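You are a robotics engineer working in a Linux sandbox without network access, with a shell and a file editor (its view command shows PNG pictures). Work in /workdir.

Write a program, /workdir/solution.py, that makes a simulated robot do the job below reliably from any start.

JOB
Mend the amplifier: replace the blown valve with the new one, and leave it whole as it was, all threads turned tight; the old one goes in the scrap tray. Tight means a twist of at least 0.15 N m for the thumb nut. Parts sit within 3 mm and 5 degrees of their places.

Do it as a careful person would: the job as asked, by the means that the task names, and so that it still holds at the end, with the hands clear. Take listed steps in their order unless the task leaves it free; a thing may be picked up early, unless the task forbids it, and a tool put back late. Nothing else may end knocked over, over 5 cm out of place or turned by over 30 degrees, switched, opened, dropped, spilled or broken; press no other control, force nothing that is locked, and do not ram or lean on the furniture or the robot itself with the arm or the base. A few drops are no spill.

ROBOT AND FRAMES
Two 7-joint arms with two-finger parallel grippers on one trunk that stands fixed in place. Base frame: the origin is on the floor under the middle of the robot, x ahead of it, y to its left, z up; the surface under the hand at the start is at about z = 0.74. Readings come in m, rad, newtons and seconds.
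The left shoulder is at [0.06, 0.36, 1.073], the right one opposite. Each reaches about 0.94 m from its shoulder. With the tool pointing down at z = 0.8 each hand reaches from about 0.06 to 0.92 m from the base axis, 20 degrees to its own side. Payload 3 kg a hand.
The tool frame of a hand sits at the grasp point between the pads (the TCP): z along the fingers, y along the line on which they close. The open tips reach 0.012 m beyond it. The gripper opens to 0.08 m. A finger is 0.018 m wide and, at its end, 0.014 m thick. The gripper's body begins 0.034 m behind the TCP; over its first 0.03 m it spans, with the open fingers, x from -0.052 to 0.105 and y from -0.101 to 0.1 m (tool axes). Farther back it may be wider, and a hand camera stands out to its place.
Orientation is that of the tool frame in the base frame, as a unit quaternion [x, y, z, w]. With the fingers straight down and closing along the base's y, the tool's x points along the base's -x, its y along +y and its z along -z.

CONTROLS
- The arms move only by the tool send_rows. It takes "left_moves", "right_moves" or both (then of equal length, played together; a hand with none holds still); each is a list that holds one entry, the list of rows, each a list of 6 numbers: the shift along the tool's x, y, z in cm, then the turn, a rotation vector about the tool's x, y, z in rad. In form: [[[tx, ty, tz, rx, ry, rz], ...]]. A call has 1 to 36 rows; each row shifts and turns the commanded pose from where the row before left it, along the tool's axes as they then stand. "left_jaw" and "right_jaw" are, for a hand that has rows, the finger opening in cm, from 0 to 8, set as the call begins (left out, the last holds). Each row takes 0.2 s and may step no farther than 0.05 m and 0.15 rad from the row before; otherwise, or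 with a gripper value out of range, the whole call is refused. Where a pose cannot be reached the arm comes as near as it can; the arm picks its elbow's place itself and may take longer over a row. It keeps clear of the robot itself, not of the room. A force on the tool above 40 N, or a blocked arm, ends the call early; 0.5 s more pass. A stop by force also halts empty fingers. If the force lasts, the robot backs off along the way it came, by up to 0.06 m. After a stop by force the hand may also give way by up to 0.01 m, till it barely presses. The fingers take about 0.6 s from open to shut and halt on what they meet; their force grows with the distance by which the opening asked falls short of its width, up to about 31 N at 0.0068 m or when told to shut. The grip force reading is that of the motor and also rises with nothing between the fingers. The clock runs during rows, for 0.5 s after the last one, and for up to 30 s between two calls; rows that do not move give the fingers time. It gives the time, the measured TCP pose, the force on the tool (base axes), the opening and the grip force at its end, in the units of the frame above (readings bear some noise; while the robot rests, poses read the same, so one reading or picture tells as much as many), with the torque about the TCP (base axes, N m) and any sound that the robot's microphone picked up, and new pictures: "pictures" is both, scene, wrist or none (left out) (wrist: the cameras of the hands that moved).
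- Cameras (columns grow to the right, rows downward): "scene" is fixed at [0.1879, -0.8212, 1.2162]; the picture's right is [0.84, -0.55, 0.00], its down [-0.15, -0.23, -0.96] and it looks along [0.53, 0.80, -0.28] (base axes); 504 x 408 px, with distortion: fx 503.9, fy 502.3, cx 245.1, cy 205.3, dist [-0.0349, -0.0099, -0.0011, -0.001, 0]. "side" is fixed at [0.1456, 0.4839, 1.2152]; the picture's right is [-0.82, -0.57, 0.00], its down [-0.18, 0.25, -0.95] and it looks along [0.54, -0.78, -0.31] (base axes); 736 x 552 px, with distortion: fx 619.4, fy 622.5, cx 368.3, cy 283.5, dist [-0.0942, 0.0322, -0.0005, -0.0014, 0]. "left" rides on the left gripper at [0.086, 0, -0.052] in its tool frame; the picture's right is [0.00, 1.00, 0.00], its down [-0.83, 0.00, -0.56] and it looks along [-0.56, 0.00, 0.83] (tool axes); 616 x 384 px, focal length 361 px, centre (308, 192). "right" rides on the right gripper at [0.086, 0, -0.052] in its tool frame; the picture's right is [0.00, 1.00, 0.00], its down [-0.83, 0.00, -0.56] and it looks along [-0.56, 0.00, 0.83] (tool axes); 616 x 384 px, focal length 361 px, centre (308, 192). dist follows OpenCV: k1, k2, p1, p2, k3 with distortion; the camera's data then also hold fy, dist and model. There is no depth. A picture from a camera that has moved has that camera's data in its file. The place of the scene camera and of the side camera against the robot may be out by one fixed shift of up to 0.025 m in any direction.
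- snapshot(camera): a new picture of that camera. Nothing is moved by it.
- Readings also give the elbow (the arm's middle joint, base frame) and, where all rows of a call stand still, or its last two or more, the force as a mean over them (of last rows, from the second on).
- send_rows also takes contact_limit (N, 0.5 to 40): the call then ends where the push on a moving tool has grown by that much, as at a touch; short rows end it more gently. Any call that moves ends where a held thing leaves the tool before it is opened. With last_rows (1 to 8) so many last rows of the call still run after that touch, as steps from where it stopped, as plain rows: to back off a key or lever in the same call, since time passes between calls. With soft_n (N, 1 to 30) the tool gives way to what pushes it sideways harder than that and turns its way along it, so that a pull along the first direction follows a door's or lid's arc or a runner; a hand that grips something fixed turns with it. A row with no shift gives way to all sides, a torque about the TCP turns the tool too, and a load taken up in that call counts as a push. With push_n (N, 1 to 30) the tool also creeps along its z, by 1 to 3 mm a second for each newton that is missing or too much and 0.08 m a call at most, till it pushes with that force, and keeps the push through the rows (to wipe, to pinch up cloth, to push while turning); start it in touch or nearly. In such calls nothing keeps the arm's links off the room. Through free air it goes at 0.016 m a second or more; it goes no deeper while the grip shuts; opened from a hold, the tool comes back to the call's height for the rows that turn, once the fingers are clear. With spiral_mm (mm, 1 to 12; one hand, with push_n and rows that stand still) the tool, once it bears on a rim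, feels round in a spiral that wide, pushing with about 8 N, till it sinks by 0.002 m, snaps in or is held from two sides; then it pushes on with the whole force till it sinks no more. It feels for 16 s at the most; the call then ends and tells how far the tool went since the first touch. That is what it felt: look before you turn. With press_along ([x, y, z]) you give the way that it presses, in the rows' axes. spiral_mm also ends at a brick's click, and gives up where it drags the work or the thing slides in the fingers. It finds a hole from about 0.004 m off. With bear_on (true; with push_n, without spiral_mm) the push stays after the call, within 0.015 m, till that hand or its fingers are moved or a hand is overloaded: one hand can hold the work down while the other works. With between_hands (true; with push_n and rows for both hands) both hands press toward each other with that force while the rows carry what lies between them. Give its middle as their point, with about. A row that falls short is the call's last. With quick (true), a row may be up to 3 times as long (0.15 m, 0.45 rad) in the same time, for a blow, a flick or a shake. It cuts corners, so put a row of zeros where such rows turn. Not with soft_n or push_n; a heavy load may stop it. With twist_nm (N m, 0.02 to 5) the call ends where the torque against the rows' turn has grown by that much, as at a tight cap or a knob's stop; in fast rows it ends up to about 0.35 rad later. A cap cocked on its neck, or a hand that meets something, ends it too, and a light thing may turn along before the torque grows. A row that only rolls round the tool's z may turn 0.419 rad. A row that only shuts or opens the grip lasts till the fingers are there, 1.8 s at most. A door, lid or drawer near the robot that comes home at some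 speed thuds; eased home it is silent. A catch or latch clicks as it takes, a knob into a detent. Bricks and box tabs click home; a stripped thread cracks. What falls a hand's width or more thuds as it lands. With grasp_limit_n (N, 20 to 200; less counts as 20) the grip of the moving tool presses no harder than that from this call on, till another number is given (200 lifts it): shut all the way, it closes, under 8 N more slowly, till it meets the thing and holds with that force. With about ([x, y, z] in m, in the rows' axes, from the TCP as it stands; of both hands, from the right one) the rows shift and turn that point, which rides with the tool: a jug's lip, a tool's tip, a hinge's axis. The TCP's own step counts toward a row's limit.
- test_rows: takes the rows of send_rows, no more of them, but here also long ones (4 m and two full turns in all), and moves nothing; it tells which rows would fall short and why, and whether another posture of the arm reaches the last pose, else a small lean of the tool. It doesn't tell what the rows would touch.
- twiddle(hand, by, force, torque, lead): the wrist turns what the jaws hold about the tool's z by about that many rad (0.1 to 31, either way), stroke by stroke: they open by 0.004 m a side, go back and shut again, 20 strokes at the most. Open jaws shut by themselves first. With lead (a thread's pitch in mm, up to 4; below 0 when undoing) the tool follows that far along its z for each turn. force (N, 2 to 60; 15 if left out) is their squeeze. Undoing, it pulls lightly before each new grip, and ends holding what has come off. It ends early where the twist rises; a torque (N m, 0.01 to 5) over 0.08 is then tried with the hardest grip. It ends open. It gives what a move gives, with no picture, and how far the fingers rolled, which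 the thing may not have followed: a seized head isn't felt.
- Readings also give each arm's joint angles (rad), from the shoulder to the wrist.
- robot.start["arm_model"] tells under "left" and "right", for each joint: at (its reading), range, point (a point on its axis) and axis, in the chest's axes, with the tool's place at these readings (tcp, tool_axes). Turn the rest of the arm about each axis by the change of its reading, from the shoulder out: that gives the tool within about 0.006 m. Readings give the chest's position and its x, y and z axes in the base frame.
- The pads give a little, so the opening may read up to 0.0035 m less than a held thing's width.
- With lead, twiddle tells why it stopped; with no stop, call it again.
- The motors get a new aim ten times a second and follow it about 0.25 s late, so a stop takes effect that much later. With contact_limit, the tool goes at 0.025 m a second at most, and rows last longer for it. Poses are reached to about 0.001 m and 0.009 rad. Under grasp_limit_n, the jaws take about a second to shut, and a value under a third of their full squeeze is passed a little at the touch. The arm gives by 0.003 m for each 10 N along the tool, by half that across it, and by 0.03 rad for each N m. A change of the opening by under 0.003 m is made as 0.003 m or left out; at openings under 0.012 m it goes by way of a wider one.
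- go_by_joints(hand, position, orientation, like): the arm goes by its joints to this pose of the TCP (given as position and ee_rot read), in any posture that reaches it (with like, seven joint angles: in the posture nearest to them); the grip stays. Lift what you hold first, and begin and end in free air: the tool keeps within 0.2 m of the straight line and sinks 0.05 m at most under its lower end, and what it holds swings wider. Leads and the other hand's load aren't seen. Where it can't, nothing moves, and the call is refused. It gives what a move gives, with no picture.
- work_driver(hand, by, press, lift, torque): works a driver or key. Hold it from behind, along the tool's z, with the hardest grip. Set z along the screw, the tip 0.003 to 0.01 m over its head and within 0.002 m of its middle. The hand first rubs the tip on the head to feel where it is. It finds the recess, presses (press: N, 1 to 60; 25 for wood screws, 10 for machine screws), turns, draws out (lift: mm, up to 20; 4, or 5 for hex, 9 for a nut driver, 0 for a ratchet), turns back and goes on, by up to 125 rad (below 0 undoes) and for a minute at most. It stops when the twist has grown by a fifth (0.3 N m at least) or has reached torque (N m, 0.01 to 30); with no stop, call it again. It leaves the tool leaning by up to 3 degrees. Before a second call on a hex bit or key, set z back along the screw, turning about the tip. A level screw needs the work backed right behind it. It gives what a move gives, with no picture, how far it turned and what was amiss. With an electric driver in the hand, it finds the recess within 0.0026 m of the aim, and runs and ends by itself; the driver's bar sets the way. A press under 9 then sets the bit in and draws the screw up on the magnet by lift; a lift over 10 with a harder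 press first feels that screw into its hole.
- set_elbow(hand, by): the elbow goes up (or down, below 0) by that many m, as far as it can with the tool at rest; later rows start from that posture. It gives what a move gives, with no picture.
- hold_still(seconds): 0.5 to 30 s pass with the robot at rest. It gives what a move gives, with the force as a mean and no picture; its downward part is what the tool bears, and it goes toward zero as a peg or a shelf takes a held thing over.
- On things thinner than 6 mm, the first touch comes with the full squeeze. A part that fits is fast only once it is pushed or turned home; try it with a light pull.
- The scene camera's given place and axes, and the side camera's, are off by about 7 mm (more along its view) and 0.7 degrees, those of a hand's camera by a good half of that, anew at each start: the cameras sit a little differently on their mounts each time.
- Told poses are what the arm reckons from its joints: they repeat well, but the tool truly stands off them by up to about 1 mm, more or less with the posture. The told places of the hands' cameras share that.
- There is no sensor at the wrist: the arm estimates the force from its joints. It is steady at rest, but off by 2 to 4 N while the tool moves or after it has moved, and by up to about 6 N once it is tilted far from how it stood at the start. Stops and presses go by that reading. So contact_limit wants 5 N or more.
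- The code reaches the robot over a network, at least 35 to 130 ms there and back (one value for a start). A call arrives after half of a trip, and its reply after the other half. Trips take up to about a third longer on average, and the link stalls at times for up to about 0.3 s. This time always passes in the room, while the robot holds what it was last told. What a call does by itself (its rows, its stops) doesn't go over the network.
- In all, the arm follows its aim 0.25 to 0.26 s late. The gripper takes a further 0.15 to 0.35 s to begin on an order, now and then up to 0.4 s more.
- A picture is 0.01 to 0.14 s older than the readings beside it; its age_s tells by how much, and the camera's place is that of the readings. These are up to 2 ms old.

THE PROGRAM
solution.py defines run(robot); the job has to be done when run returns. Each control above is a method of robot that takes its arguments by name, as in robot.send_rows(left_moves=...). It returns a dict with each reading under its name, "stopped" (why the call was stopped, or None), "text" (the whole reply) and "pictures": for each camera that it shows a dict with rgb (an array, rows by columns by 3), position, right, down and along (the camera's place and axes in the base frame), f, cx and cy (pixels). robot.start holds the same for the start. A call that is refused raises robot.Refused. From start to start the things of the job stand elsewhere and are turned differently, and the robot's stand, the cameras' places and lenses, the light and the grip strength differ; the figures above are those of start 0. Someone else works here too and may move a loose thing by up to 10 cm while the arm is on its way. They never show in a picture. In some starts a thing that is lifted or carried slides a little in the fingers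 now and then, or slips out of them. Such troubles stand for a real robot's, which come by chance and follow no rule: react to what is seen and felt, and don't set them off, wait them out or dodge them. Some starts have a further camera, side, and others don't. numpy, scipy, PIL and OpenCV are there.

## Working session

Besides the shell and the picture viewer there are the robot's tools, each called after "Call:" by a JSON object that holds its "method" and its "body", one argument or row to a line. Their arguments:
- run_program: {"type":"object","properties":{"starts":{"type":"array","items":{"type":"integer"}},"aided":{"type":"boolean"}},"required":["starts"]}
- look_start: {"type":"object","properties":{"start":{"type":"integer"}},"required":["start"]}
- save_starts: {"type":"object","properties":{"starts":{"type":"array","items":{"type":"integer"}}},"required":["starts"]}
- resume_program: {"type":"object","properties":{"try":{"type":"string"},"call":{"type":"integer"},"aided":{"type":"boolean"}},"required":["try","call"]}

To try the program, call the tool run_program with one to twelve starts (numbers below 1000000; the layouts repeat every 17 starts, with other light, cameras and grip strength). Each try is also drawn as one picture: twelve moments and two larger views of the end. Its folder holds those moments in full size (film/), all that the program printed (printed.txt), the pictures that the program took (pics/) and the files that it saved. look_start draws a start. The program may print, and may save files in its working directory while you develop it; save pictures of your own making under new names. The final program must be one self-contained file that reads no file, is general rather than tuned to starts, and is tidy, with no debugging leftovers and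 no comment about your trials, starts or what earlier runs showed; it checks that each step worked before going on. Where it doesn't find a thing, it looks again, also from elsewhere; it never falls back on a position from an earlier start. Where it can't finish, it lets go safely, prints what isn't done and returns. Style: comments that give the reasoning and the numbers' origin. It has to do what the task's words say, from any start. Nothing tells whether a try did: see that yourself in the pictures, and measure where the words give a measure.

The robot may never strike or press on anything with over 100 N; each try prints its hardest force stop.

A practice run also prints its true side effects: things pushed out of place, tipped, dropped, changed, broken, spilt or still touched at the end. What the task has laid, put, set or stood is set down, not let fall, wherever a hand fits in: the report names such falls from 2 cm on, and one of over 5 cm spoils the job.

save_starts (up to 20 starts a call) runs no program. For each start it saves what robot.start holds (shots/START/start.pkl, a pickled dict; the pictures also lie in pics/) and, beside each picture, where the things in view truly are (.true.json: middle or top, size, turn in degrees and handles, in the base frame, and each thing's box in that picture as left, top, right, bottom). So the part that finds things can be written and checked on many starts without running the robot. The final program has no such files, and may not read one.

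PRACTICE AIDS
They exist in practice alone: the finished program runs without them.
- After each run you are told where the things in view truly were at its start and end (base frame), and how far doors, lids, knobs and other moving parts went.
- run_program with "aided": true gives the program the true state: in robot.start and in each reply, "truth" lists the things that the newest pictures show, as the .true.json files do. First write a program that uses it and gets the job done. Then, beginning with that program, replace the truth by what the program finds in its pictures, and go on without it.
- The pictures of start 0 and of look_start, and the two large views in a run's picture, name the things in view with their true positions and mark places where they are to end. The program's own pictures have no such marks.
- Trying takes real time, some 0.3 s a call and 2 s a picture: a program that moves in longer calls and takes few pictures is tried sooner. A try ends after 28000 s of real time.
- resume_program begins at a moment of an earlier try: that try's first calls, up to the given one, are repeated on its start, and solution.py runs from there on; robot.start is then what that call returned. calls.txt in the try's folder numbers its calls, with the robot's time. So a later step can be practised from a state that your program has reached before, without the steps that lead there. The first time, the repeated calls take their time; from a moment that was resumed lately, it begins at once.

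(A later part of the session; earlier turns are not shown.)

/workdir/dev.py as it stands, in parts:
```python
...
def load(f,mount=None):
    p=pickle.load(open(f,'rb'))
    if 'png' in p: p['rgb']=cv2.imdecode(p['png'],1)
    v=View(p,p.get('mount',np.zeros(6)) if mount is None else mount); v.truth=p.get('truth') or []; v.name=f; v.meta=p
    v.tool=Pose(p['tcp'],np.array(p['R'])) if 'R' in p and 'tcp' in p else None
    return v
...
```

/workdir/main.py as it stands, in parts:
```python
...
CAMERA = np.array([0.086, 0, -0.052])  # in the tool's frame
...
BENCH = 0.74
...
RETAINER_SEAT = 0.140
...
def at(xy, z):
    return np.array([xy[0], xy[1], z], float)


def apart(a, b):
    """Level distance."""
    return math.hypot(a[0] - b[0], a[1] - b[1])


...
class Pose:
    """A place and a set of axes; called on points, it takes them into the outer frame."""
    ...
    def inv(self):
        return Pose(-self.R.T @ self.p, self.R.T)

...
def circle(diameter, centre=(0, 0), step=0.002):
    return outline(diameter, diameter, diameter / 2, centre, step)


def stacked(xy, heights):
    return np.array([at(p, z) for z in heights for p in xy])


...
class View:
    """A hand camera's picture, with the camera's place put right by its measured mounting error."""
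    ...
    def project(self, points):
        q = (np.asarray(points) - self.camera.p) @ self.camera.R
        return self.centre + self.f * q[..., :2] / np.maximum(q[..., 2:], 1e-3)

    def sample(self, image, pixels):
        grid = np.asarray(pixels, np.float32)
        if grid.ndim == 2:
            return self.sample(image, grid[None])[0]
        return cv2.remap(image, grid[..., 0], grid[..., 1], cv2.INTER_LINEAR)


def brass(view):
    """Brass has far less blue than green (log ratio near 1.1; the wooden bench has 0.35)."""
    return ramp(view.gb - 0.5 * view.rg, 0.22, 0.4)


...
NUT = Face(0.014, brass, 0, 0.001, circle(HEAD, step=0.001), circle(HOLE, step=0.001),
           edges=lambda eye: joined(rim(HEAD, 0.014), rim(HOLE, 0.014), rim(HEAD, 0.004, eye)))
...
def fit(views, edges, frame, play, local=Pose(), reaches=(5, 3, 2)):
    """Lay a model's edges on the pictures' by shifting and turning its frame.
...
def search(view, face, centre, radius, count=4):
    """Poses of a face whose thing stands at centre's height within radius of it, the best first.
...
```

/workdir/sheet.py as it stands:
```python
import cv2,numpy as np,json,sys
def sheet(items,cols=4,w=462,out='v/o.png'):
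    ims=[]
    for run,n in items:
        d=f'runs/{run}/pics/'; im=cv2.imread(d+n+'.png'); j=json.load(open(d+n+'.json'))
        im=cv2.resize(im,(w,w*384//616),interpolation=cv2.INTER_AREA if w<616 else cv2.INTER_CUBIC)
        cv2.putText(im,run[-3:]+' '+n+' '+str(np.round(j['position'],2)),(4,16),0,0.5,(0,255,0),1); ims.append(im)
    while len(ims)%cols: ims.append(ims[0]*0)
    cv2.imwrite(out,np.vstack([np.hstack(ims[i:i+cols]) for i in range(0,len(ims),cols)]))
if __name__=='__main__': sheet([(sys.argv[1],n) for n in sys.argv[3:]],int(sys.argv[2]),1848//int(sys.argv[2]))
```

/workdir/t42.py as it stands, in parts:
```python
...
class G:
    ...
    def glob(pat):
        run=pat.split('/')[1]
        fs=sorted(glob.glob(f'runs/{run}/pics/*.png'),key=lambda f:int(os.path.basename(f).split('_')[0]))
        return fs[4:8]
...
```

Call:
{"method": "run_program", "body": {
  "starts": [224,225,226,227,228,229,230,231,232,233,234,235],
  "aided": false
}}

```text
start 224: the program ran to its end; ended at 1426 s after 902 calls; force stops 0; side effects: none; picture: runs/056_start224/film.png
truly, at the start (base frame, m): valve retainer middle [0.756, -0.145, 0.884], turned -90.0 degrees; valve cage middle [0.756, -0.145, 0.864], turned -90.0 degrees; valve middle [0.756, -0.1, 0.837], turned -90.0 degrees; valve middle [0.611, -0.351, 0.794], turned -82.0 degrees; thumb nut middle [0.756, -0.145, 0.895], turned -90.0 degrees; thumb nut middle [0.756, -0.044, 0.922], turned -90.0 degrees; thumb nut middle [0.756, -0.246, 0.922], turned -90.0 degrees; blown valve middle [0.756, -0.19, 0.837], turned -90.0 degrees; scrap top [0.621, -0.216, 0.744], turned -20.0 degrees; diffuser block middle [0.641, -0.433, 0.781], turned -96.0 degrees; diffuser block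 middle [0.565, -0.435, 0.757], turned -90.0 degrees; diffuser block middle [0.565, -0.51, 0.757], turned -84.0 degrees; diffuser block middle [0.638, -0.51, 0.769], turned -87.0 degrees; valve holder middle [0.611, -0.351, 0.751], turned -82.0 degrees; diffuser block middle [0.717, -0.433, 0.781], turned -91.0 degrees; red plug middle [0.654, 0.256, 0.746], turned 90.0 degrees
truly, at the end (base frame, m): valve retainer middle [0.755, -0.144, 0.884], turned -90.0 degrees; valve cage middle [0.755, -0.145, 0.864], turned -90.0 degrees; valve middle [0.756, -0.1, 0.837], turned -90.0 degrees; valve middle [0.756, -0.19, 0.837], turned -90.0 degrees; thumb nut middle [0.756, -0.145, 0.895], turned 59.0 degrees; thumb nut middle [0.756, -0.044, 0.922], turned 35.0 degrees; thumb nut middle [0.756, -0.246, 0.922], turned -61.0 degrees; blown valve middle [0.623, -0.216, 0.76], turned 72.0 degrees; scrap top [0.628, -0.219, 0.744], turned -20.0 degrees
The new valve is in, and the amplifier is closed and tight.

start 225: the program ran to its end; ended at 1305 s after 868 calls; force stops 1, the hardest at 40 N; side effects: none; picture: runs/056_start225/film.png
truly, at the start (base frame, m): valve retainer middle [0.706, -0.195, 0.884], turned -90.0 degrees; valve cage middle [0.706, -0.195, 0.864], turned -90.0 degrees; valve middle [0.706, -0.15, 0.837], turned -90.0 degrees; valve middle [0.589, -0.272, 0.794], turned -118.0 degrees; thumb nut middle [0.706, -0.195, 0.895], turned -90.0 degrees; thumb nut middle [0.706, -0.094, 0.922], turned -90.0 degrees; thumb nut middle [0.706, -0.296, 0.922], turned -90.0 degrees; blown valve middle [0.706, -0.24, 0.837], turned -90.0 degrees; scrap top [0.57, -0.048, 0.744], turned -100.0 degrees; red plug middle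 [0.604, 0.206, 0.746], turned 90.0 degrees; red patch lead middle [0.703, 0.225, 0.743]; red plug middle [0.604, 0.244, 0.746], turned 90.0 degrees; scrap tray middle [0.57, -0.048, 0.757], turned -100.0 degrees; orange plug middle [0.604, 0.278, 0.746], turned 90.0 degrees; orange patch lead middle [0.702, 0.298, 0.743]; orange plug middle [0.604, 0.316, 0.746], turned 90.0 degrees
truly, at the end (base frame, m): valve retainer middle [0.706, -0.195, 0.884], turned -89.0 degrees; valve cage middle [0.706, -0.195, 0.864], turned -90.0 degrees; valve middle [0.705, -0.15, 0.837], turned -90.0 degrees; valve middle [0.706, -0.24, 0.837], turned -90.0 degrees; thumb nut middle [0.705, -0.195, 0.895], turned 9.0 degrees; thumb nut middle [0.705, -0.094, 0.922], turned 18.0 degrees; thumb nut middle [0.706, -0.296, 0.922], turned -81.0 degrees; blown valve middle [0.567, -0.053, 0.76], turned 111.0 degrees; scrap top [0.57, -0.048, 0.744], turned -100.0 degrees
The new valve is in, and the amplifier is closed and tight.

start 226: the program ran to its end; ended at 1411 s after 957 calls; force stops 0; side effects: none; picture: runs/056_start226/film.png
truly, at the start (base frame, m): valve retainer middle [0.656, 0.005, 0.884], turned -90.0 degrees; valve cage middle [0.656, 0.005, 0.864], turned -90.0 degrees; valve middle [0.656, 0.05, 0.837], turned -90.0 degrees; valve middle [0.631, -0.196, 0.794], turned -113.0 degrees; thumb nut middle [0.656, 0.005, 0.895], turned -90.0 degrees; thumb nut middle [0.656, 0.106, 0.922], turned -90.0 degrees; thumb nut middle [0.656, -0.096, 0.922], turned -90.0 degrees; blown valve middle [0.656, -0.04, 0.837], turned -90.0 degrees; scrap top [0.497, 0.06, 0.744], turned -94.0 degrees; diffuser block middle [0.541, -0.283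, 0.781], turned -96.0 degrees; diffuser block middle [0.617, -0.283, 0.781], turned -91.0 degrees; diffuser block middle [0.465, -0.285, 0.757], turned -90.0 degrees; diffuser block middle [0.693, -0.28, 0.793], turned -95.0 degrees; diffuser block middle [0.538, -0.36, 0.769], turned -87.0 degrees; valve holder middle [0.631, -0.196, 0.751], turned -113.0 degrees; diffuser block middle [0.465, -0.36, 0.757], turned -84.0 degrees
truly, at the end (base frame, m): valve retainer middle [0.656, 0.004, 0.884], turned -90.0 degrees; valve cage middle [0.655, 0.005, 0.864], turned -90.0 degrees; valve middle [0.656, 0.05, 0.837], turned -90.0 degrees; valve middle [0.656, -0.04, 0.837], turned -90.0 degrees; thumb nut middle [0.656, 0.005, 0.895], turned -54.0 degrees; thumb nut middle [0.656, 0.106, 0.922], turned -43.0 degrees; thumb nut middle [0.655, -0.096, 0.922], turned -39.0 degrees; blown valve middle [0.488, 0.058, 0.76], turned 118.0 degrees; scrap top [0.497, 0.06, 0.744], turned -94.0 degrees; diffuser block middle [0.465, -0.51, 0.757], turned -85.0 degrees
The new valve is in, and the amplifier is closed and tight.

start 227: the program ran to its end; ended at 1604 s after 1056 calls; force stops 0; side effects: none; picture: runs/056_start227/film.png
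truly, at the start (base frame, m): valve retainer middle [0.656, 0.005, 0.884], turned -90.0 degrees; valve cage middle [0.656, 0.005, 0.864], turned -90.0 degrees; valve middle [0.656, 0.05, 0.837], turned -90.0 degrees; valve middle [0.514, -0.093, 0.794], turned -69.0 degrees; thumb nut middle [0.656, 0.005, 0.895], turned -90.0 degrees; thumb nut middle [0.656, 0.106, 0.922], turned -90.0 degrees; thumb nut middle [0.656, -0.096, 0.922], turned -90.0 degrees; blown valve middle [0.656, -0.04, 0.837], turned -90.0 degrees; scrap top [0.498, 0.108, 0.744], turned -94.0 degrees; diffuser block middle [0.541, -0.283, 0.781], turned -96.0 degrees; valve amplifier middle [0.693, 0.005, 0.832], turned -90.0 degrees; scrap tray middle [0.498, 0.108, 0.757], turned -94.0 degrees
truly, at the end (base frame, m): valve retainer middle [0.656, 0.005, 0.884], turned -90.0 degrees; valve cage middle [0.656, 0.005, 0.864], turned -90.0 degrees; valve middle [0.656, 0.05, 0.837], turned -90.0 degrees; valve middle [0.656, -0.04, 0.837], turned -90.0 degrees; thumb nut middle [0.656, 0.005, 0.895], turned -62.0 degrees; thumb nut middle [0.656, 0.106, 0.922], turned -37.0 degrees; thumb nut middle [0.656, -0.096, 0.922], turned -69.0 degrees; blown valve middle [0.492, 0.102, 0.76], turned -66.0 degrees; scrap top [0.498, 0.108, 0.744], turned -94.0 degrees; diffuser block middle [0.465, -0.51, 0.757], turned -85.0 degrees
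Trying again: the retainer's nut is not on its stud.
Trying again: the retainer's nut is not on its stud.
Trying again: the retainer slipped out of the fingers.
The new valve is in, and the amplifier is closed and tight.

start 228: the program ran to its end; ended at 1480 s after 931 calls; force stops 0; side effects: none; picture: runs/056_start228/film.png
truly, at the start (base frame, m): valve retainer middle [0.656, -0.145, 0.884], turned -90.0 degrees; valve cage middle [0.656, -0.145, 0.864], turned -90.0 degrees; valve middle [0.656, -0.1, 0.837], turned -90.0 degrees; valve middle [0.511, -0.285, 0.794], turned -80.0 degrees; thumb nut middle [0.656, -0.145, 0.895], turned -90.0 degrees; thumb nut middle [0.656, -0.044, 0.922], turned -90.0 degrees; thumb nut middle [0.656, -0.246, 0.922], turned -90.0 degrees; blown valve middle [0.656, -0.19, 0.837], turned -90.0 degrees; scrap top [0.516, 0.008, 0.744], turned -97.0 degrees; diffuser block middle [0.541, -0.433, 0.781], turned -96.0 degrees; diffuser block middle [0.617, -0.433, 0.781], turned -91.0 degrees; diffuser block middle [0.538, -0.51, 0.769], turned -87.0 degrees; diffuser block middle [0.465, -0.435, 0.757], turned -90.0 degrees; diffuser block middle [0.693, -0.43, 0.793], turned -95.0 degrees; diffuser block middle [0.465, -0.51, 0.757], turned -84.0 degrees; valve holder middle [0.511, -0.285, 0.751], turned -80.0 degrees
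truly, at the end (base frame, m): valve retainer middle [0.655, -0.146, 0.884], turned -90.0 degrees; valve cage middle [0.655, -0.144, 0.864], turned -90.0 degrees; valve middle [0.656, -0.1, 0.837], turned -90.0 degrees; valve middle [0.656, -0.19, 0.837], turned -90.0 degrees; thumb nut middle [0.656, -0.145, 0.895], turned -30.0 degrees; thumb nut middle [0.656, -0.044, 0.922], turned 15.0 degrees; thumb nut middle [0.656, -0.246, 0.922], turned -41.0 degrees; blown valve middle [0.518, 0.006, 0.76], turned 115.0 degrees; scrap top [0.516, 0.008, 0.744], turned -97.0 degrees; diffuser block middle [0.465, -0.66, 0.757], turned -85.0 degrees; diffuser block middle [0.465, -0.51, 0.757], turned -84.0 degrees
The new valve is in, and the amplifier is closed and tight.

start 229: the program ran to its end; ended at 1440 s after 908 calls; force stops 0; side effects: none; picture: runs/056_start229/film.png
truly, at the start (base frame, m): valve retainer middle [0.706, -0.195, 0.884], turned -90.0 degrees; valve cage middle [0.706, -0.195, 0.864], turned -90.0 degrees; valve middle [0.706, -0.15, 0.837], turned -90.0 degrees; valve middle [0.521, -0.322, 0.794], turned -67.0 degrees; thumb nut middle [0.706, -0.195, 0.895], turned -90.0 degrees; thumb nut middle [0.706, -0.094, 0.922], turned -90.0 degrees; thumb nut middle [0.706, -0.296, 0.922], turned -90.0 degrees; blown valve middle [0.706, -0.24, 0.837], turned -90.0 degrees; scrap top [0.549, -0.118, 0.744], turned -73.0 degrees; valve holder middle [0.521, -0.322, 0.751], turned -67.0 degrees; diffuser block middle [0.591, -0.483, 0.781], turned -96.0 degrees; diffuser block middle [0.515, -0.485, 0.757], turned -90.0 degrees; diffuser block middle [0.667, -0.483, 0.781], turned -91.0 degrees
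truly, at the end (base frame, m): valve retainer middle [0.705, -0.195, 0.884], turned -90.0 degrees; valve cage middle [0.705, -0.194, 0.864], turned -90.0 degrees; valve middle [0.704, -0.15, 0.837], turned -90.0 degrees; valve middle [0.705, -0.24, 0.837], turned -90.0 degrees; thumb nut middle [0.705, -0.195, 0.895], turned 4.0 degrees; thumb nut middle [0.704, -0.094, 0.922], turned 10.0 degrees; thumb nut middle [0.705, -0.296, 0.922], turned 86.0 degrees; blown valve middle [0.542, -0.117, 0.76], turned 79.0 degrees; scrap top [0.549, -0.118, 0.744], turned -73.0 degrees
The new valve is in, and the amplifier is closed and tight.

start 230: the program ran to its end; ended at 1463 s after 976 calls; force stops 0; side effects: none; picture: runs/056_start230/film.png
truly, at the start (base frame, m): valve retainer middle [0.756, -0.195, 0.884], turned -90.0 degrees; valve cage middle [0.756, -0.195, 0.864], turned -90.0 degrees; valve middle [0.756, -0.15, 0.837], turned -90.0 degrees; valve middle [0.633, -0.397, 0.794], turned -98.0 degrees; thumb nut middle [0.756, -0.195, 0.895], turned -90.0 degrees; thumb nut middle [0.756, -0.094, 0.922], turned -90.0 degrees; thumb nut middle [0.756, -0.296, 0.922], turned -90.0 degrees; blown valve middle [0.756, -0.24, 0.837], turned -90.0 degrees; scrap top [0.616, -0.069, 0.744], turned -91.0 degrees; diffuser block middle [0.641, -0.483, 0.781], turned -96.0 degrees; diffuser block middle [0.565, -0.485, 0.757], turned -90.0 degrees; diffuser block middle [0.565, -0.56, 0.757], turned -84.0 degrees; diffuser block middle [0.638, -0.56, 0.769], turned -87.0 degrees; red plug middle [0.654, 0.206, 0.746], turned 90.0 degrees
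truly, at the end (base frame, m): valve retainer middle [0.756, -0.195, 0.884], turned -90.0 degrees; valve cage middle [0.756, -0.195, 0.864], turned -90.0 degrees; valve middle [0.756, -0.15, 0.837], turned -90.0 degrees; valve middle [0.756, -0.24, 0.837], turned -89.0 degrees; thumb nut middle [0.756, -0.195, 0.895], turned -38.0 degrees; thumb nut middle [0.756, -0.094, 0.922], turned -21.0 degrees; thumb nut middle [0.756, -0.296, 0.922], turned -167.0 degrees; blown valve middle [0.604, -0.076, 0.76], turned 136.0 degrees; scrap top [0.616, -0.069, 0.744], turned -91.0 degrees
Trying again: the right cage nut slipped out of the fingers.
The new valve is in, and the amplifier is closed and tight.

start 231: the program ran to its end; ended at 1498 s after 955 calls; force stops 0; side effects: none; picture: runs/056_start231/film.png
truly, at the start (base frame, m): valve retainer middle [0.656, 0.005, 0.884], turned -90.0 degrees; valve cage middle [0.656, 0.005, 0.864], turned -90.0 degrees; valve middle [0.656, 0.05, 0.837], turned -90.0 degrees; valve middle [0.534, -0.173, 0.794], turned -89.0 degrees; thumb nut middle [0.656, 0.005, 0.895], turned -90.0 degrees; thumb nut middle [0.656, 0.106, 0.922], turned -90.0 degrees; thumb nut middle [0.656, -0.096, 0.922], turned -90.0 degrees; blown valve middle [0.656, -0.04, 0.837], turned -90.0 degrees; scrap top [0.502, -0.033, 0.744], turned -168.0 degrees; diffuser block middle [0.693, -0.28, 0.793], turned -95.0 degrees; diffuser block middle [0.617, -0.283, 0.781], turned -91.0 degrees; diffuser block middle [0.541, -0.283, 0.781], turned -96.0 degrees; diffuser block middle [0.769, -0.28, 0.793], turned -92.0 degrees; diffuser block middle [0.538, -0.36, 0.769], turned -87.0 degrees; valve holder middle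 [0.534, -0.173, 0.751], turned -89.0 degrees; diffuser block middle [0.465, -0.285, 0.757], turned -90.0 degrees
truly, at the end (base frame, m): valve retainer middle [0.656, 0.005, 0.884], turned -90.0 degrees; valve cage middle [0.656, 0.005, 0.864], turned -90.0 degrees; valve middle [0.656, 0.05, 0.837], turned -90.0 degrees; valve middle [0.656, -0.04, 0.837], turned -90.0 degrees; thumb nut middle [0.656, 0.005, 0.895], turned 8.0 degrees; thumb nut middle [0.656, 0.106, 0.922], turned 0.0 degrees; thumb nut middle [0.656, -0.096, 0.922], turned 145.0 degrees; blown valve middle [0.507, -0.033, 0.76], turned 44.0 degrees; scrap top [0.502, -0.033, 0.744], turned -168.0 degrees; diffuser block middle [0.465, -0.51, 0.757], turned -85.0 degrees
The new valve is in, and the amplifier is closed and tight.

start 232: the program ran to its end; ended at 1931 s after 1319 calls; force stops 0; side effects: none; picture: runs/056_start232/film.png
truly, at the start (base frame, m): valve retainer middle [0.656, -0.195, 0.884], turned -90.0 degrees; valve cage middle [0.656, -0.195, 0.864], turned -90.0 degrees; valve middle [0.656, -0.15, 0.837], turned -90.0 degrees; valve middle [0.494, -0.334, 0.794], turned -93.0 degrees; thumb nut middle [0.656, -0.195, 0.895], turned -90.0 degrees; thumb nut middle [0.656, -0.094, 0.922], turned -90.0 degrees; thumb nut middle [0.656, -0.296, 0.922], turned -90.0 degrees; blown valve middle [0.656, -0.24, 0.837], turned -90.0 degrees; scrap top [0.498, -0.041, 0.744], turned -82.0 degrees; diffuser block middle [0.541, -0.483, 0.781], turned -96.0 degrees; diffuser block middle [0.617, -0.483, 0.781], turned -91.0 degrees; red plug middle [0.554, 0.206, 0.746], turned 90.0 degrees; red plug middle [0.554, 0.244, 0.746], turned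 90.0 degrees; diffuser block middle [0.465, -0.485, 0.757], turned -90.0 degrees; diffuser block middle [0.693, -0.48, 0.793], turned -95.0 degrees; diffuser block middle [0.538, -0.56, 0.769], turned -87.0 degrees
truly, at the end (base frame, m): valve retainer middle [0.656, -0.195, 0.884], turned -90.0 degrees; valve cage middle [0.656, -0.194, 0.864], turned -90.0 degrees; valve middle [0.656, -0.15, 0.837], turned -90.0 degrees; valve middle [0.656, -0.24, 0.837], turned -90.0 degrees; thumb nut middle [0.656, -0.195, 0.895], turned -49.0 degrees; thumb nut middle [0.656, -0.094, 0.922], turned 18.0 degrees; thumb nut middle [0.656, -0.296, 0.922], turned 105.0 degrees; blown valve middle [0.493, -0.042, 0.76], turned 100.0 degrees; scrap top [0.498, -0.041, 0.744], turned -82.0 degrees; diffuser block middle [0.465, -0.56, 0.757], turned -84.0 degrees; diffuser block middle [0.465, -0.71, 0.757], turned -85.0 degrees; diffuser block middle [0.465, -0.485, 0.757], turned -90.0 degrees
Trying again: the right cage nut slipped out of the fingers.
Trying again: could not pick up the right cage nut.
Trying again: could not pick up the right cage nut.
The new valve is in, and the amplifier is closed and tight.

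start 233: the program ran to its end; ended at 1434 s after 947 calls; force stops 0; side effects: none; picture: runs/056_start233/film.png
truly, at the start (base frame, m): valve retainer middle [0.656, 0.005, 0.884], turned -90.0 degrees; valve cage middle [0.656, 0.005, 0.864], turned -90.0 degrees; valve middle [0.656, 0.05, 0.837], turned -90.0 degrees; valve middle [0.478, -0.138, 0.794], turned -81.0 degrees; thumb nut middle [0.656, 0.005, 0.895], turned -90.0 degrees; thumb nut middle [0.656, 0.106, 0.922], turned -90.0 degrees; thumb nut middle [0.656, -0.096, 0.922], turned -90.0 degrees; blown valve middle [0.656, -0.04, 0.837], turned -90.0 degrees; scrap top [0.517, 0.069, 0.744], turned -112.0 degrees; scrap tray middle [0.517, 0.069, 0.757], turned -112.0 degrees; diffuser block middle [0.693, -0.28, 0.793], turned -95.0 degrees; diffuser block middle [0.617, -0.283, 0.781], turned -91.0 degrees; diffuser block middle [0.541, -0.283, 0.781], turned -96.0 degrees; red plug middle [0.554, 0.406, 0.746], turned 90.0 degrees; diffuser block middle [0.769, -0.28, 0.793], turned -92.0 degrees; red plug middle [0.554, 0.444, 0.746], turned 90.0 degrees
truly, at the end (base frame, m): valve retainer middle [0.655, 0.006, 0.884], turned -90.0 degrees; valve cage middle [0.655, 0.007, 0.864], turned -90.0 degrees; valve middle [0.655, 0.051, 0.837], turned -90.0 degrees; valve middle [0.655, -0.039, 0.837], turned -90.0 degrees; thumb nut middle [0.655, 0.006, 0.895], turned -66.0 degrees; thumb nut middle [0.655, 0.107, 0.922], turned 25.0 degrees; thumb nut middle [0.655, -0.095, 0.922], turned -6.0 degrees; blown valve middle [0.505, 0.068, 0.76], turned 100.0 degrees; scrap top [0.517, 0.069, 0.744], turned -112.0 degrees; diffuser block middle [0.465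, -0.51, 0.757], turned -85.0 degrees
The new valve is in, and the amplifier is closed and tight.

start 234: the program ran to its end; ended at 1384 s after 916 calls; force stops 0; side effects: none; picture: runs/056_start234/film.png
truly, at the start (base frame, m): valve retainer middle [0.706, 0.055, 0.884], turned -90.0 degrees; valve cage middle [0.706, 0.055, 0.864], turned -90.0 degrees; valve middle [0.706, 0.1, 0.837], turned -90.0 degrees; valve middle [0.659, -0.149, 0.794], turned -98.0 degrees; thumb nut middle [0.706, 0.055, 0.895], turned -90.0 degrees; thumb nut middle [0.706, 0.156, 0.922], turned -90.0 degrees; thumb nut middle [0.706, -0.046, 0.922], turned -90.0 degrees; blown valve middle [0.706, 0.01, 0.837], turned -90.0 degrees; scrap top [0.557, 0.006, 0.744], turned 140.0 degrees; diffuser block middle [0.591, -0.233, 0.781], turned -96.0 degrees; diffuser block middle [0.515, -0.235, 0.757], turned -90.0 degrees; diffuser block middle [0.667, -0.233, 0.781], turned -91.0 degrees; diffuser block middle [0.515, -0.31, 0.757], turned -84.0 degrees; diffuser block middle [0.588, -0.31, 0.769], turned -87.0 degrees; valve holder middle [0.659, -0.149, 0.751], turned -98.0 degrees; scrap tray middle [0.557, 0.006, 0.757], turned 140.0 degrees
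truly, at the end (base frame, m): valve retainer middle [0.706, 0.055, 0.884], turned -90.0 degrees; valve cage middle [0.706, 0.054, 0.864], turned -90.0 degrees; valve middle [0.706, 0.1, 0.837], turned -90.0 degrees; valve middle [0.705, 0.01, 0.837], turned -90.0 degrees; thumb nut middle [0.706, 0.055, 0.895], turned -18.0 degrees; thumb nut middle [0.706, 0.156, 0.922], turned 36.0 degrees; thumb nut middle [0.705, -0.046, 0.922], turned -12.0 degrees; blown valve middle [0.545, 0.0, 0.76], turned 108.0 degrees; scrap top [0.557, 0.006, 0.744], turned 140.0 degrees
The new valve is in, and the amplifier is closed and tight.

start 235: the program ran to its end; ended at 1646 s after 1067 calls; force stops 0; side effects: none; picture: runs/056_start235/film.png
truly, at the start (base frame, m): valve retainer middle [0.656, -0.095, 0.884], turned -90.0 degrees; valve cage middle [0.656, -0.095, 0.864], turned -90.0 degrees; valve middle [0.656, -0.05, 0.837], turned -90.0 degrees; valve middle [0.651, -0.294, 0.794], turned -52.0 degrees; thumb nut middle [0.656, -0.095, 0.895], turned -90.0 degrees; thumb nut middle [0.656, 0.006, 0.922], turned -90.0 degrees; thumb nut middle [0.656, -0.196, 0.922], turned -90.0 degrees; blown valve middle [0.656, -0.14, 0.837], turned -90.0 degrees; scrap top [0.507, 0.02, 0.744], turned -76.0 degrees; diffuser block middle [0.617, -0.383, 0.781], turned -91.0 degrees; diffuser block middle [0.693, -0.38, 0.793], turned -95.0 degrees; diffuser block middle [0.541, -0.383, 0.781], turned -96.0 degrees; diffuser block middle [0.769, -0.38, 0.793], turned -92.0 degrees; valve holder middle [0.651, -0.294, 0.751], turned -52.0 degrees; diffuser block middle [0.538, -0.46, 0.769], turned -87.0 degrees; diffuser block middle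 [0.465, -0.385, 0.757], turned -90.0 degrees
truly, at the end (base frame, m): valve retainer middle [0.656, -0.095, 0.884], turned -90.0 degrees; valve cage middle [0.656, -0.094, 0.864], turned -90.0 degrees; valve middle [0.656, -0.05, 0.837], turned -90.0 degrees; valve middle [0.656, -0.14, 0.837], turned -90.0 degrees; thumb nut middle [0.656, -0.095, 0.895], turned 142.0 degrees; thumb nut middle [0.656, 0.006, 0.922], turned -21.0 degrees; thumb nut middle [0.656, -0.196, 0.922], turned 21.0 degrees; blown valve middle [0.479, 0.021, 0.76], turned 160.0 degrees; scrap top [0.507, 0.02, 0.744], turned -76.0 degrees; diffuser block middle [0.465, -0.61, 0.757], turned -85.0 degrees; diffuser block middle [0.538, -0.61, 0.769], turned -94.0 degrees
Trying again: the left cage nut slipped out of the fingers.
The new valve is in, and the amplifier is closed and tight.
```

```bash
cd /workdir; cmp solution.py main.py && cmp solution.py main_056.py && echo same; ls runs/056_start225; ls runs/056_start225/film; for s in $(seq 224 235); do echo "$s twiddles=$(grep -c twiddle runs/056_start$s/calls.txt) :: $(cat runs/056_start$s/printed.txt | tr '\n' ' ')"; done; cat rep.sh; sed -n 1,40p replay.py
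```

```text
same
calls.txt
film
film.png
pics
printed.txt
solution.py
00_0s.png
01_38s.png
02_89s.png
03_133s.png
04_216s.png
05_297s.png
06_462s.png
07_645s.png
08_796s.png
09_929s.png
10_1146s.png
11_1305s.png
224 twiddles=3 :: The new valve is in, and the amplifier is closed and tight. 
225 twiddles=3 :: The new valve is in, and the amplifier is closed and tight. 
226 twiddles=3 :: The new valve is in, and the amplifier is closed and tight. 
227 twiddles=3 :: Trying again: the retainer's nut is not on its stud. Trying again: the retainer's nut is not on its stud. Trying again: the retainer slipped out of the fingers. The new valve is in, and the amplifier is closed and tight. 
228 twiddles=3 :: The new valve is in, and the amplifier is closed and tight. 
229 twiddles=3 :: The new valve is in, and the amplifier is closed and tight. 
230 twiddles=3 :: Trying again: the right cage nut slipped out of the fingers. The new valve is in, and the amplifier is closed and tight. 
231 twiddles=3 :: The new valve is in, and the amplifier is closed and tight. 
232 twiddles=3 :: Trying again: the right cage nut slipped out of the fingers. Trying again: could not pick up the right cage nut. Trying again: could not pick up the right cage nut. The new valve is in, and the amplifier is closed and tight. 
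233 twiddles=3 :: The new valve is in, and the amplifier is closed and tight. 
234 twiddles=3 :: The new valve is in, and the amplifier is closed and tight. 
235 twiddles=3 :: Trying again: the left cage nut slipped out of the fingers. The new valve is in, and the amplifier is closed and tight. 
#!/bin/bash
# rep.sh RUN : troubles of each start
for d in $(ls -d runs/$1_start* | sort -V); do echo "== ${d#runs/} $(grep -c '^#' $d/log.txt) calls"; grep -E "^    (DROP|TROUBLE|SLID|FALLEN|NOTE)|none;|REFUSED|CHECK False|passed its limit|crack|Error|heard: (thud|[^sp])" $d/log.txt | sed -E 's/ (yaw=|q7=|q=|el=|Tz=|g=)[^ ]*//g; s/; the commanded.*//; s/ \(the readings.*//' | cut -c1-${2:-210} | head -${3:-14}; done
"dev: rebuild the state after prepare() from an unaided run's pictures"
import sys,json,glob,pickle,itertools,numpy as np,cv2
import main; from main import *
run=sys.argv[1]
fs=sorted(glob.glob(f'runs/{run}/pics/*.png'),key=lambda f:int(f.split('/')[-1].split('_')[0])); fs=[f for f in fs if not f.split('/')[-1].startswith('000_')]
CAM=Pose(CAMERA,np.array([[0,1,0],[-0.83,0,-0.5577],[-0.5577,0,0.83]]).T)
class R:
    class Refused(Exception): pass
    start={f'{h}_{k}':v for h in('left','right') for k,v in (('position',[0.3,0,1.1]),('ee_rot',[0,1,0,0]),('opening',0.08))}
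    n=0
    def snapshot(s,camera):
        f=fs[s.n]; s.n+=1; assert camera in f,(camera,f)
        p=json.load(open(f[:-4]+'.json')); p['rgb']=cv2.imread(f)[:,:,::-1]
        t=Pose(p['position'],np.array([p[k] for k in('right','down','along')]).T)@CAM.inv()
        off=np.linalg.norm(t.p-s.goal.p)
        if off>0.01: print('differs',f,off)
        return {'pictures':{camera:p},camera+'_position':t.p,camera+'_ee_rot':Rotation.from_matrix(t.R).as_quat()}
r=R()
def travel(s,goal,*a,**k):
    s.aim=goal; s.readings[s.name+'_position']=goal.p; r.goal=goal
Hand.travel=travel
j=Job(r); j.prepare(); print('pictures used',r.n,fs[r.n-1])
C=lambda p:p and Pose(p.p,p.R)
st=dict(hands=[dict(mount=h.mount,amp=C(h.amp),panel=C(h.panel)) for h in j.hands],job=dict(amp=C(j.amp),bare=j.bare,inland=j.inland,clutter=j.clutter),
    parts=[dict(pose=C(p.pose),seat=C(p.seat),spot=C(p.spot),seated=p.seated,risen=p.risen,lost=p.lost) for p in j.parts],active=j.hands.index(j.active),k=1)
pickle.dump(st,open(f'runs/{run}/state01.st','wb'))
for h in j.hands: print(h.name,(h.mount*1e3).round(1),h.amp and h.amp.p)
for p in j.parts: print(p.name,p.pose and p.pose.p.round(3),p.spot and (p.spot.p.round(3),round(p.spot.yaw,2)))
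```

```bash
cd /workdir && python - <<'EOF'
import cv2,numpy as np
ims=[]
for s in range(224,236):
    im=cv2.imread(f'runs/056_start{s}/film.png'); h,w=im.shape[:2]
    c=cv2.resize(im[600:,:640],(480,300),interpolation=cv2.INTER_AREA); cv2.putText(c,str(s),(4,18),0,0.6,(0,255,0),2); ims.append(c)
cv2.imwrite('v/ends.png',np.vstack([np.hstack(ims[i:i+4]) for i in range(0,12,4)]))
EOF
```

```text
(no output)
```

View /workdir/v/ends.png

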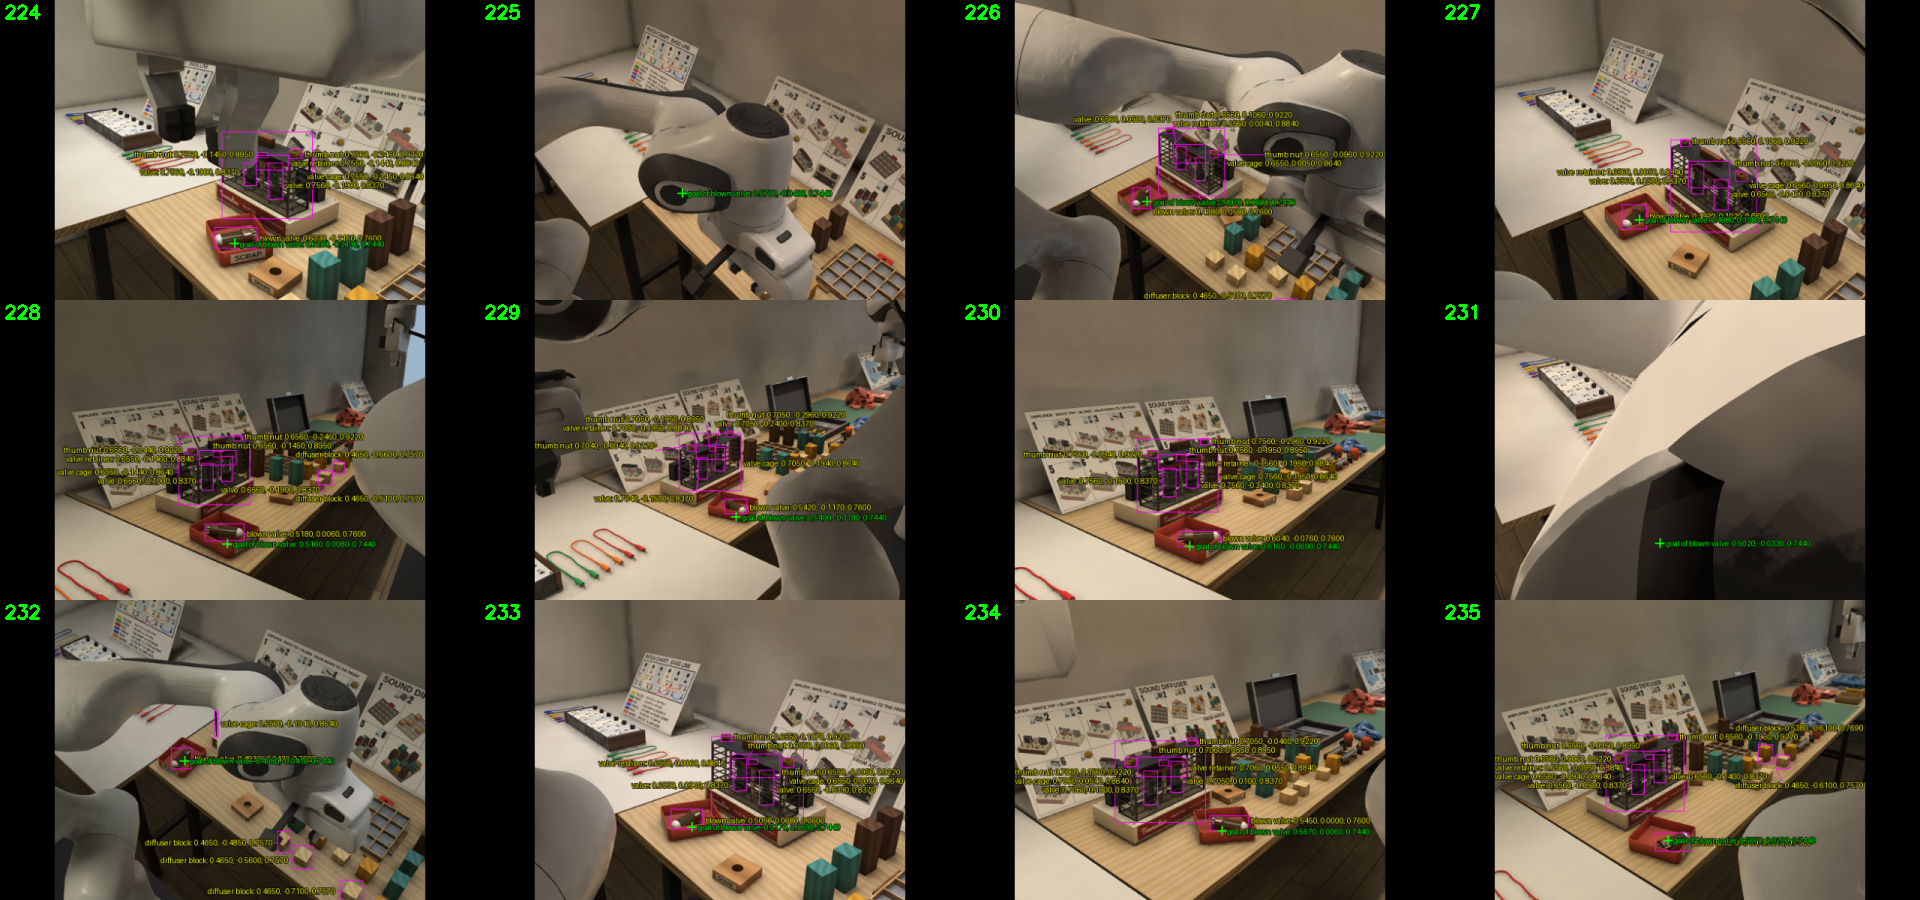

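```bash
cd /workdir && grep -viE "^[0-9]+ [0-9.]+ s (send_rows|test_rows|snapshot|go_by_joints|twiddle)$" runs/056_start225/calls.txt | head; python - <<'EOF'
import glob,json,numpy as np
for s,lo,hi in ((227,28,62),):
    fs=sorted(glob.glob(f'runs/056_start{s}/pics/*.json'),key=lambda f:int(f.split('/')[-1].split('_')[0]))
    fs=[f for f in fs if 'true' not in f]
    for i,f in enumerate(fs[lo:hi+20],lo):
        j=json.load(open(f)); print(i,f.split('/')[-1][:-5],np.round(j['position'],3))
EOF
```

```text
28 117_right [ 0.686 -0.179  1.028]
29 122_right [ 0.742 -0.085  1.027]
30 127_right [0.589 0.157 1.028]
31 131_right [0.594 0.046 1.027]
32 136_right [0.704 0.031 1.028]
33 140_right [0.737 0.138 1.028]
34 146_right [ 0.369 -0.073  1.022]
35 151_right [0.369 0.08  1.022]
36 163_left [ 0.646 -0.009  1.026]
37 225_left [ 0.613 -0.17   0.994]
38 235_left [0.599 0.352 0.836]
39 241_left [0.598 0.351 0.853]
40 249_left [0.624 0.187 1.027]
41 309_left [0.624 0.026 0.993]
42 319_left [0.54  0.351 0.837]
43 325_left [0.538 0.352 0.851]
44 336_left [0.656 0.092 0.983]
45 347_left [0.4   0.452 0.962]
46 353_left [0.4   0.452 0.978]
47 364_left [0.635 0.088 0.999]
48 371_left [ 0.368 -0.071  1.021]
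49 376_left [0.369 0.082 1.022]
50 383_left [0.635 0.089 1.   ]
51 390_left [ 0.369 -0.071  1.021]
52 395_left [0.368 0.082 1.021]
53 404_left [0.635 0.09  1.   ]
54 463_left [ 0.616 -0.071  0.966]
55 472_left [0.658 0.352 0.837]
56 478_left [0.658 0.352 0.853]
57 490_left [0.657 0.092 0.945]
58 501_left [0.656 0.467 1.065]
59 504_left [0.597 0.317 1.064]
60 507_left [0.809 0.512 1.065]
61 512_left [0.647 0.459 1.024]
62 531_left [0.693 0.459 1.024]
63 538_left [0.764 0.392 0.841]
64 545_left [0.764 0.392 0.806]
65 553_left [0.72  0.391 0.836]
66 559_left [0.72  0.391 0.851]
67 565_left [0.545 0.006 1.036]
68 569_left [0.314 0.107 1.049]
69 583_right [ 0.718 -0.103  0.92 ]
70 586_right [ 0.718 -0.103  0.945]
71 593_right [0.615 0.104 1.086]
72 599_right [0.512 0.11  0.987]
73 615_left [0.455 0.284 1.051]
74 616_left [0.455 0.284 1.051]
75 622_right [ 0.448 -0.263  1.115]
76 627_right [ 0.392 -0.093  0.958]
77 634_right [ 0.401 -0.139  0.958]
78 642_right [ 0.48  -0.174  0.934]
79 646_right [ 0.48  -0.174  0.876]
80 656_right [ 0.596 -0.105  0.95 ]
81 676_right [ 0.534 -0.042  1.001]
```

```bash
cd /workdir && python sheet.py 056_start227 3 364_left 383_left 404_left && ls runs/056_start227/pics | grep -E "^(364|383|404)"; cat runs/056_start227/pics/364_left.json | head -c 700
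```

```text
364_left.json
364_left.png
383_left.json
383_left.png
404_left.json
404_left.png
{"position": [0.6354, 0.0885, 0.9991], "right": [0.969, 0.2471, 0.0025], "down": [0.2033, -0.8028, 0.5606], "along": [0.1405, -0.5427, -0.8281], "f": 361.3, "cx": 308.0, "cy": 192.0, "age_s": 0.041}
```

View /workdir/v/o.png

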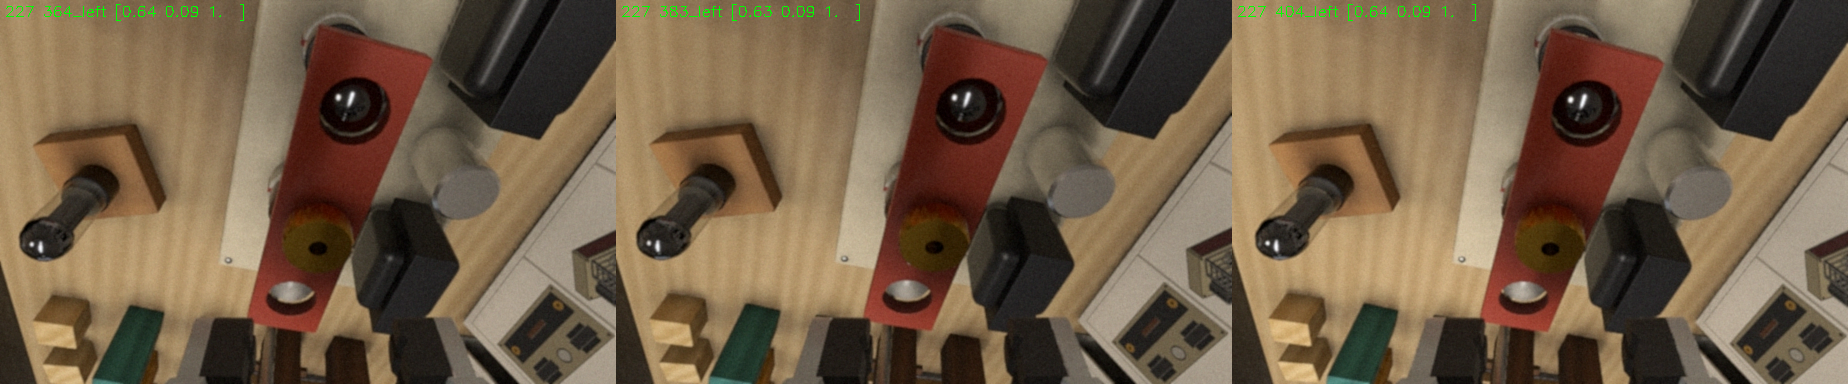

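```bash
cd /workdir && cat > t57.py <<'EOF'
"margins of the nut check in straddle, over recorded unaided tries"
import sys,json,glob,numpy as np,cv2,re
from multiprocessing import Pool
import main; from main import *
CAM=Pose(CAMERA,np.array([[0,1,0],[-0.83,0,-0.5577],[-0.5577,0,0.83]]).T)
def load(f):
    p=json.load(open(f[:-4]+'.json')); p['rgb']=cv2.imread(f)[:,:,::-1]; return p
def tcp(p): return Pose(p['position'],np.array([p[k] for k in('right','down','along')]).T)@CAM.inv()
def one(run):
    out=[]
    for f in sorted(glob.glob(f'{run}/pics/*.png'),key=lambda f:int(f.split('/')[-1].split('_')[0])):
        if not re.search('left|right',f.split('/')[-1]): continue
        j=json.load(open(f[:-4]+'.json')); t=tcp(j)
        zs=[BENCH+RETAINER_SEAT+0.008+0.014+0.045]
        if abs(t.p[2]-zs[0])>0.0015 or t.tilt>0.02: continue
        v=View(load(f),np.zeros(6)); c=at(t.p,zs[0]-0.045-0.014)
        found=search(v,NUT,c,0.012)
        g=fit([v],NUT.edges,Pose(c),(0.005,0.005,0,0,0,0),reaches=(14,8,5,3,2)); g=found[0] if found else g
        ring=g(stacked(np.vstack([circle(0.012),circle(0.018)]),[NUT.height]))
        b=v.sample(brass(v),v.project(ring)).mean()
        out.append((f[5:],round(float(found[0].score),2) if found else None,round(float(g.support),2),round(float(b),2)))
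    return out
if __name__=='__main__':
    runs=sorted(glob.glob('runs/042_*')+glob.glob('runs/046_*')+glob.glob('runs/056_*'))
    with Pool(6) as P: R=sum(P.map(one,runs),[])
    for r in sorted(R,key=lambda r:r[1] or 0)[:22]: print(r)
    print(len(R))
EOF
OMP_NUM_THREADS=1 python t57.py
```

```text
('042_start201/pics/788_left.png', None, 0.12, 0.72)
('042_start205/pics/363_left.png', None, 0.22, 1.0)
('042_start206/pics/346_left.png', None, 0.19, 0.54)
('042_start206/pics/589_left.png', None, 0.35, 0.0)
('042_start208/pics/297_right.png', None, 0.45, 1.0)
('046_start212/pics/728_right.png', None, 0.06, 0.08)
('046_start218/pics/345_left.png', None, 0.4, 1.0)
('046_start219/pics/351_left.png', None, 0.45, 1.0)
('046_start219/pics/552_left.png', None, 0.46, 0.09)
('046_start219/pics/737_left.png', None, 0.2, 0.25)
('056_start226/pics/370_left.png', None, 0.3, 0.96)
('056_start232/pics/831_right.png', None, 0.25, 0.0)
('056_start232/pics/984_right.png', None, 0.26, 0.01)
('056_start234/pics/345_left.png', None, 0.29, 0.98)
('056_start235/pics/347_left.png', 0.52, 0.71, 1.0)
('056_start227/pics/383_left.png', 0.53, 0.61, 1.0)
('042_start209/pics/364_left.png', 0.55, 0.58, 1.0)
('056_start227/pics/364_left.png', 0.56, 0.62, 1.0)
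('056_start231/pics/364_left.png', 0.56, 0.51, 1.0)
('046_start214/pics/362_left.png', 0.57, 0.82, 1.0)
('056_start227/pics/404_left.png', 0.57, 0.6, 1.0)
('046_start216/pics/364_left.png', 0.59, 0.73, 1.0)
23
```

```bash
cd /workdir && nproc && export OMP_NUM_THREADS=1 && (ls -d runs/042_* runs/046_* runs/056_* | sed 's#runs/##' | while read r; do [ -f runs/$r/state01.st ] || echo $r; done | timeout 560 xargs -P 6 -I{} sh -c 'python replay.py {} > /tmp/rp_{}.txt 2>&1 || echo FAIL {}'); ls runs/04[26]_*/state01.st runs/056_*/state01.st | wc -l
```

```text
2
36
```

```bash
cd /workdir && cat > t57b.py <<'EOF'
"margins of the nut check in straddle, with each start's calibration"
import sys,json,glob,numpy as np,cv2,re,pickle
import main; from main import *
from t57 import load,tcp
def cases():
    for run in sorted(glob.glob('runs/042_*')+glob.glob('runs/046_*')+glob.glob('runs/056_*')):
        st=pickle.load(open(run+'/state01.st','rb'))
        for f in sorted(glob.glob(f'{run}/pics/*.png'),key=lambda f:int(f.split('/')[-1].split('_')[0])):
            m=re.search('left|right',f.split('/')[-1])
            if not m or int(f.split('/')[-1].split('_')[0])<155: continue
            h=st['hands'][m[0]=='right']; t=tcp(json.load(open(f[:-4]+'.json')))
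            if not h['amp'] or t.tilt>0.02: continue
            for i in range(3):
                seat=h['amp']@st['parts'][i]['seat']
                if apart(t.p,seat.p)<0.004 and abs(t.p[2]-seat.p[2]-0.059)<0.002: yield f,View(load(f),h['mount']),seat,i
if __name__=='__main__':
    R=[]
    for f,v,seat,i in cases():
        found=search(v,NUT,seat.p,0.01)
        g=fit([v],NUT.edges,seat,(0.01,0.01,0,0,0,0))
        ring=seat(stacked(np.vstack([circle(0.012),circle(0.018)]),[NUT.height]))
        R.append((f[5:],i,found and (round(float(found[0].score),2),round(float(found[0].support),2)),round(float(g.support),2),round(1e3*apart(g.p,seat.p),1),round(float(v.sample(brass(v),v.project(ring)).mean()),2)))
    for r in sorted(R,key=lambda r:r[3])[:16]: print(r)
    print(len(R),'min brass',sorted(r[5] for r in R)[:5],'min score',sorted(r[2][0] for r in R if r[2])[:5])
EOF
OMP_NUM_THREADS=1 python t57b.py
```

```text
('046_start219/pics/737_left.png', 2, [], 0.11, 0.6, 0.19)
('046_start212/pics/728_right.png', 2, [], 0.13, 3.5, 0.18)
('042_start201/pics/788_left.png', 2, [], 0.17, 2.0, 0.6)
('042_start210/pics/779_left.png', 2, [], 0.22, 1.7, 0.71)
('056_start227/pics/364_left.png', 2, [], 0.51, 0.3, 1.0)
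('056_start227/pics/383_left.png', 2, [], 0.51, 0.4, 1.0)
('056_start227/pics/404_left.png', 2, (0.57, 0.53), 0.53, 0.5, 1.0)
('042_start205/pics/363_left.png', 2, (0.55, 0.55), 0.54, 0.9, 1.0)
('056_start233/pics/362_left.png', 2, (0.57, 0.56), 0.56, 0.3, 1.0)
('042_start209/pics/364_left.png', 2, (0.56, 0.57), 0.57, 0.3, 1.0)
('042_start207/pics/293_right.png', 2, (0.61, 0.6), 0.6, 0.1, 1.0)
('046_start216/pics/364_left.png', 2, (0.56, 0.6), 0.6, 0.5, 1.0)
('046_start219/pics/351_left.png', 2, (0.56, 0.59), 0.6, 0.2, 1.0)
('056_start226/pics/370_left.png', 2, (0.52, 0.62), 0.62, 0.3, 1.0)
('046_start222/pics/161_left.png', 0, (0.56, 0.65), 0.64, 0.3, 1.0)
('056_start234/pics/345_left.png', 2, (0.55, 0.65), 0.64, 0.2, 1.0)
71 min brass [0.18, 0.19, 0.6, 0.71, 1.0] min score [0.51, 0.52, 0.54, 0.55, 0.55]
```

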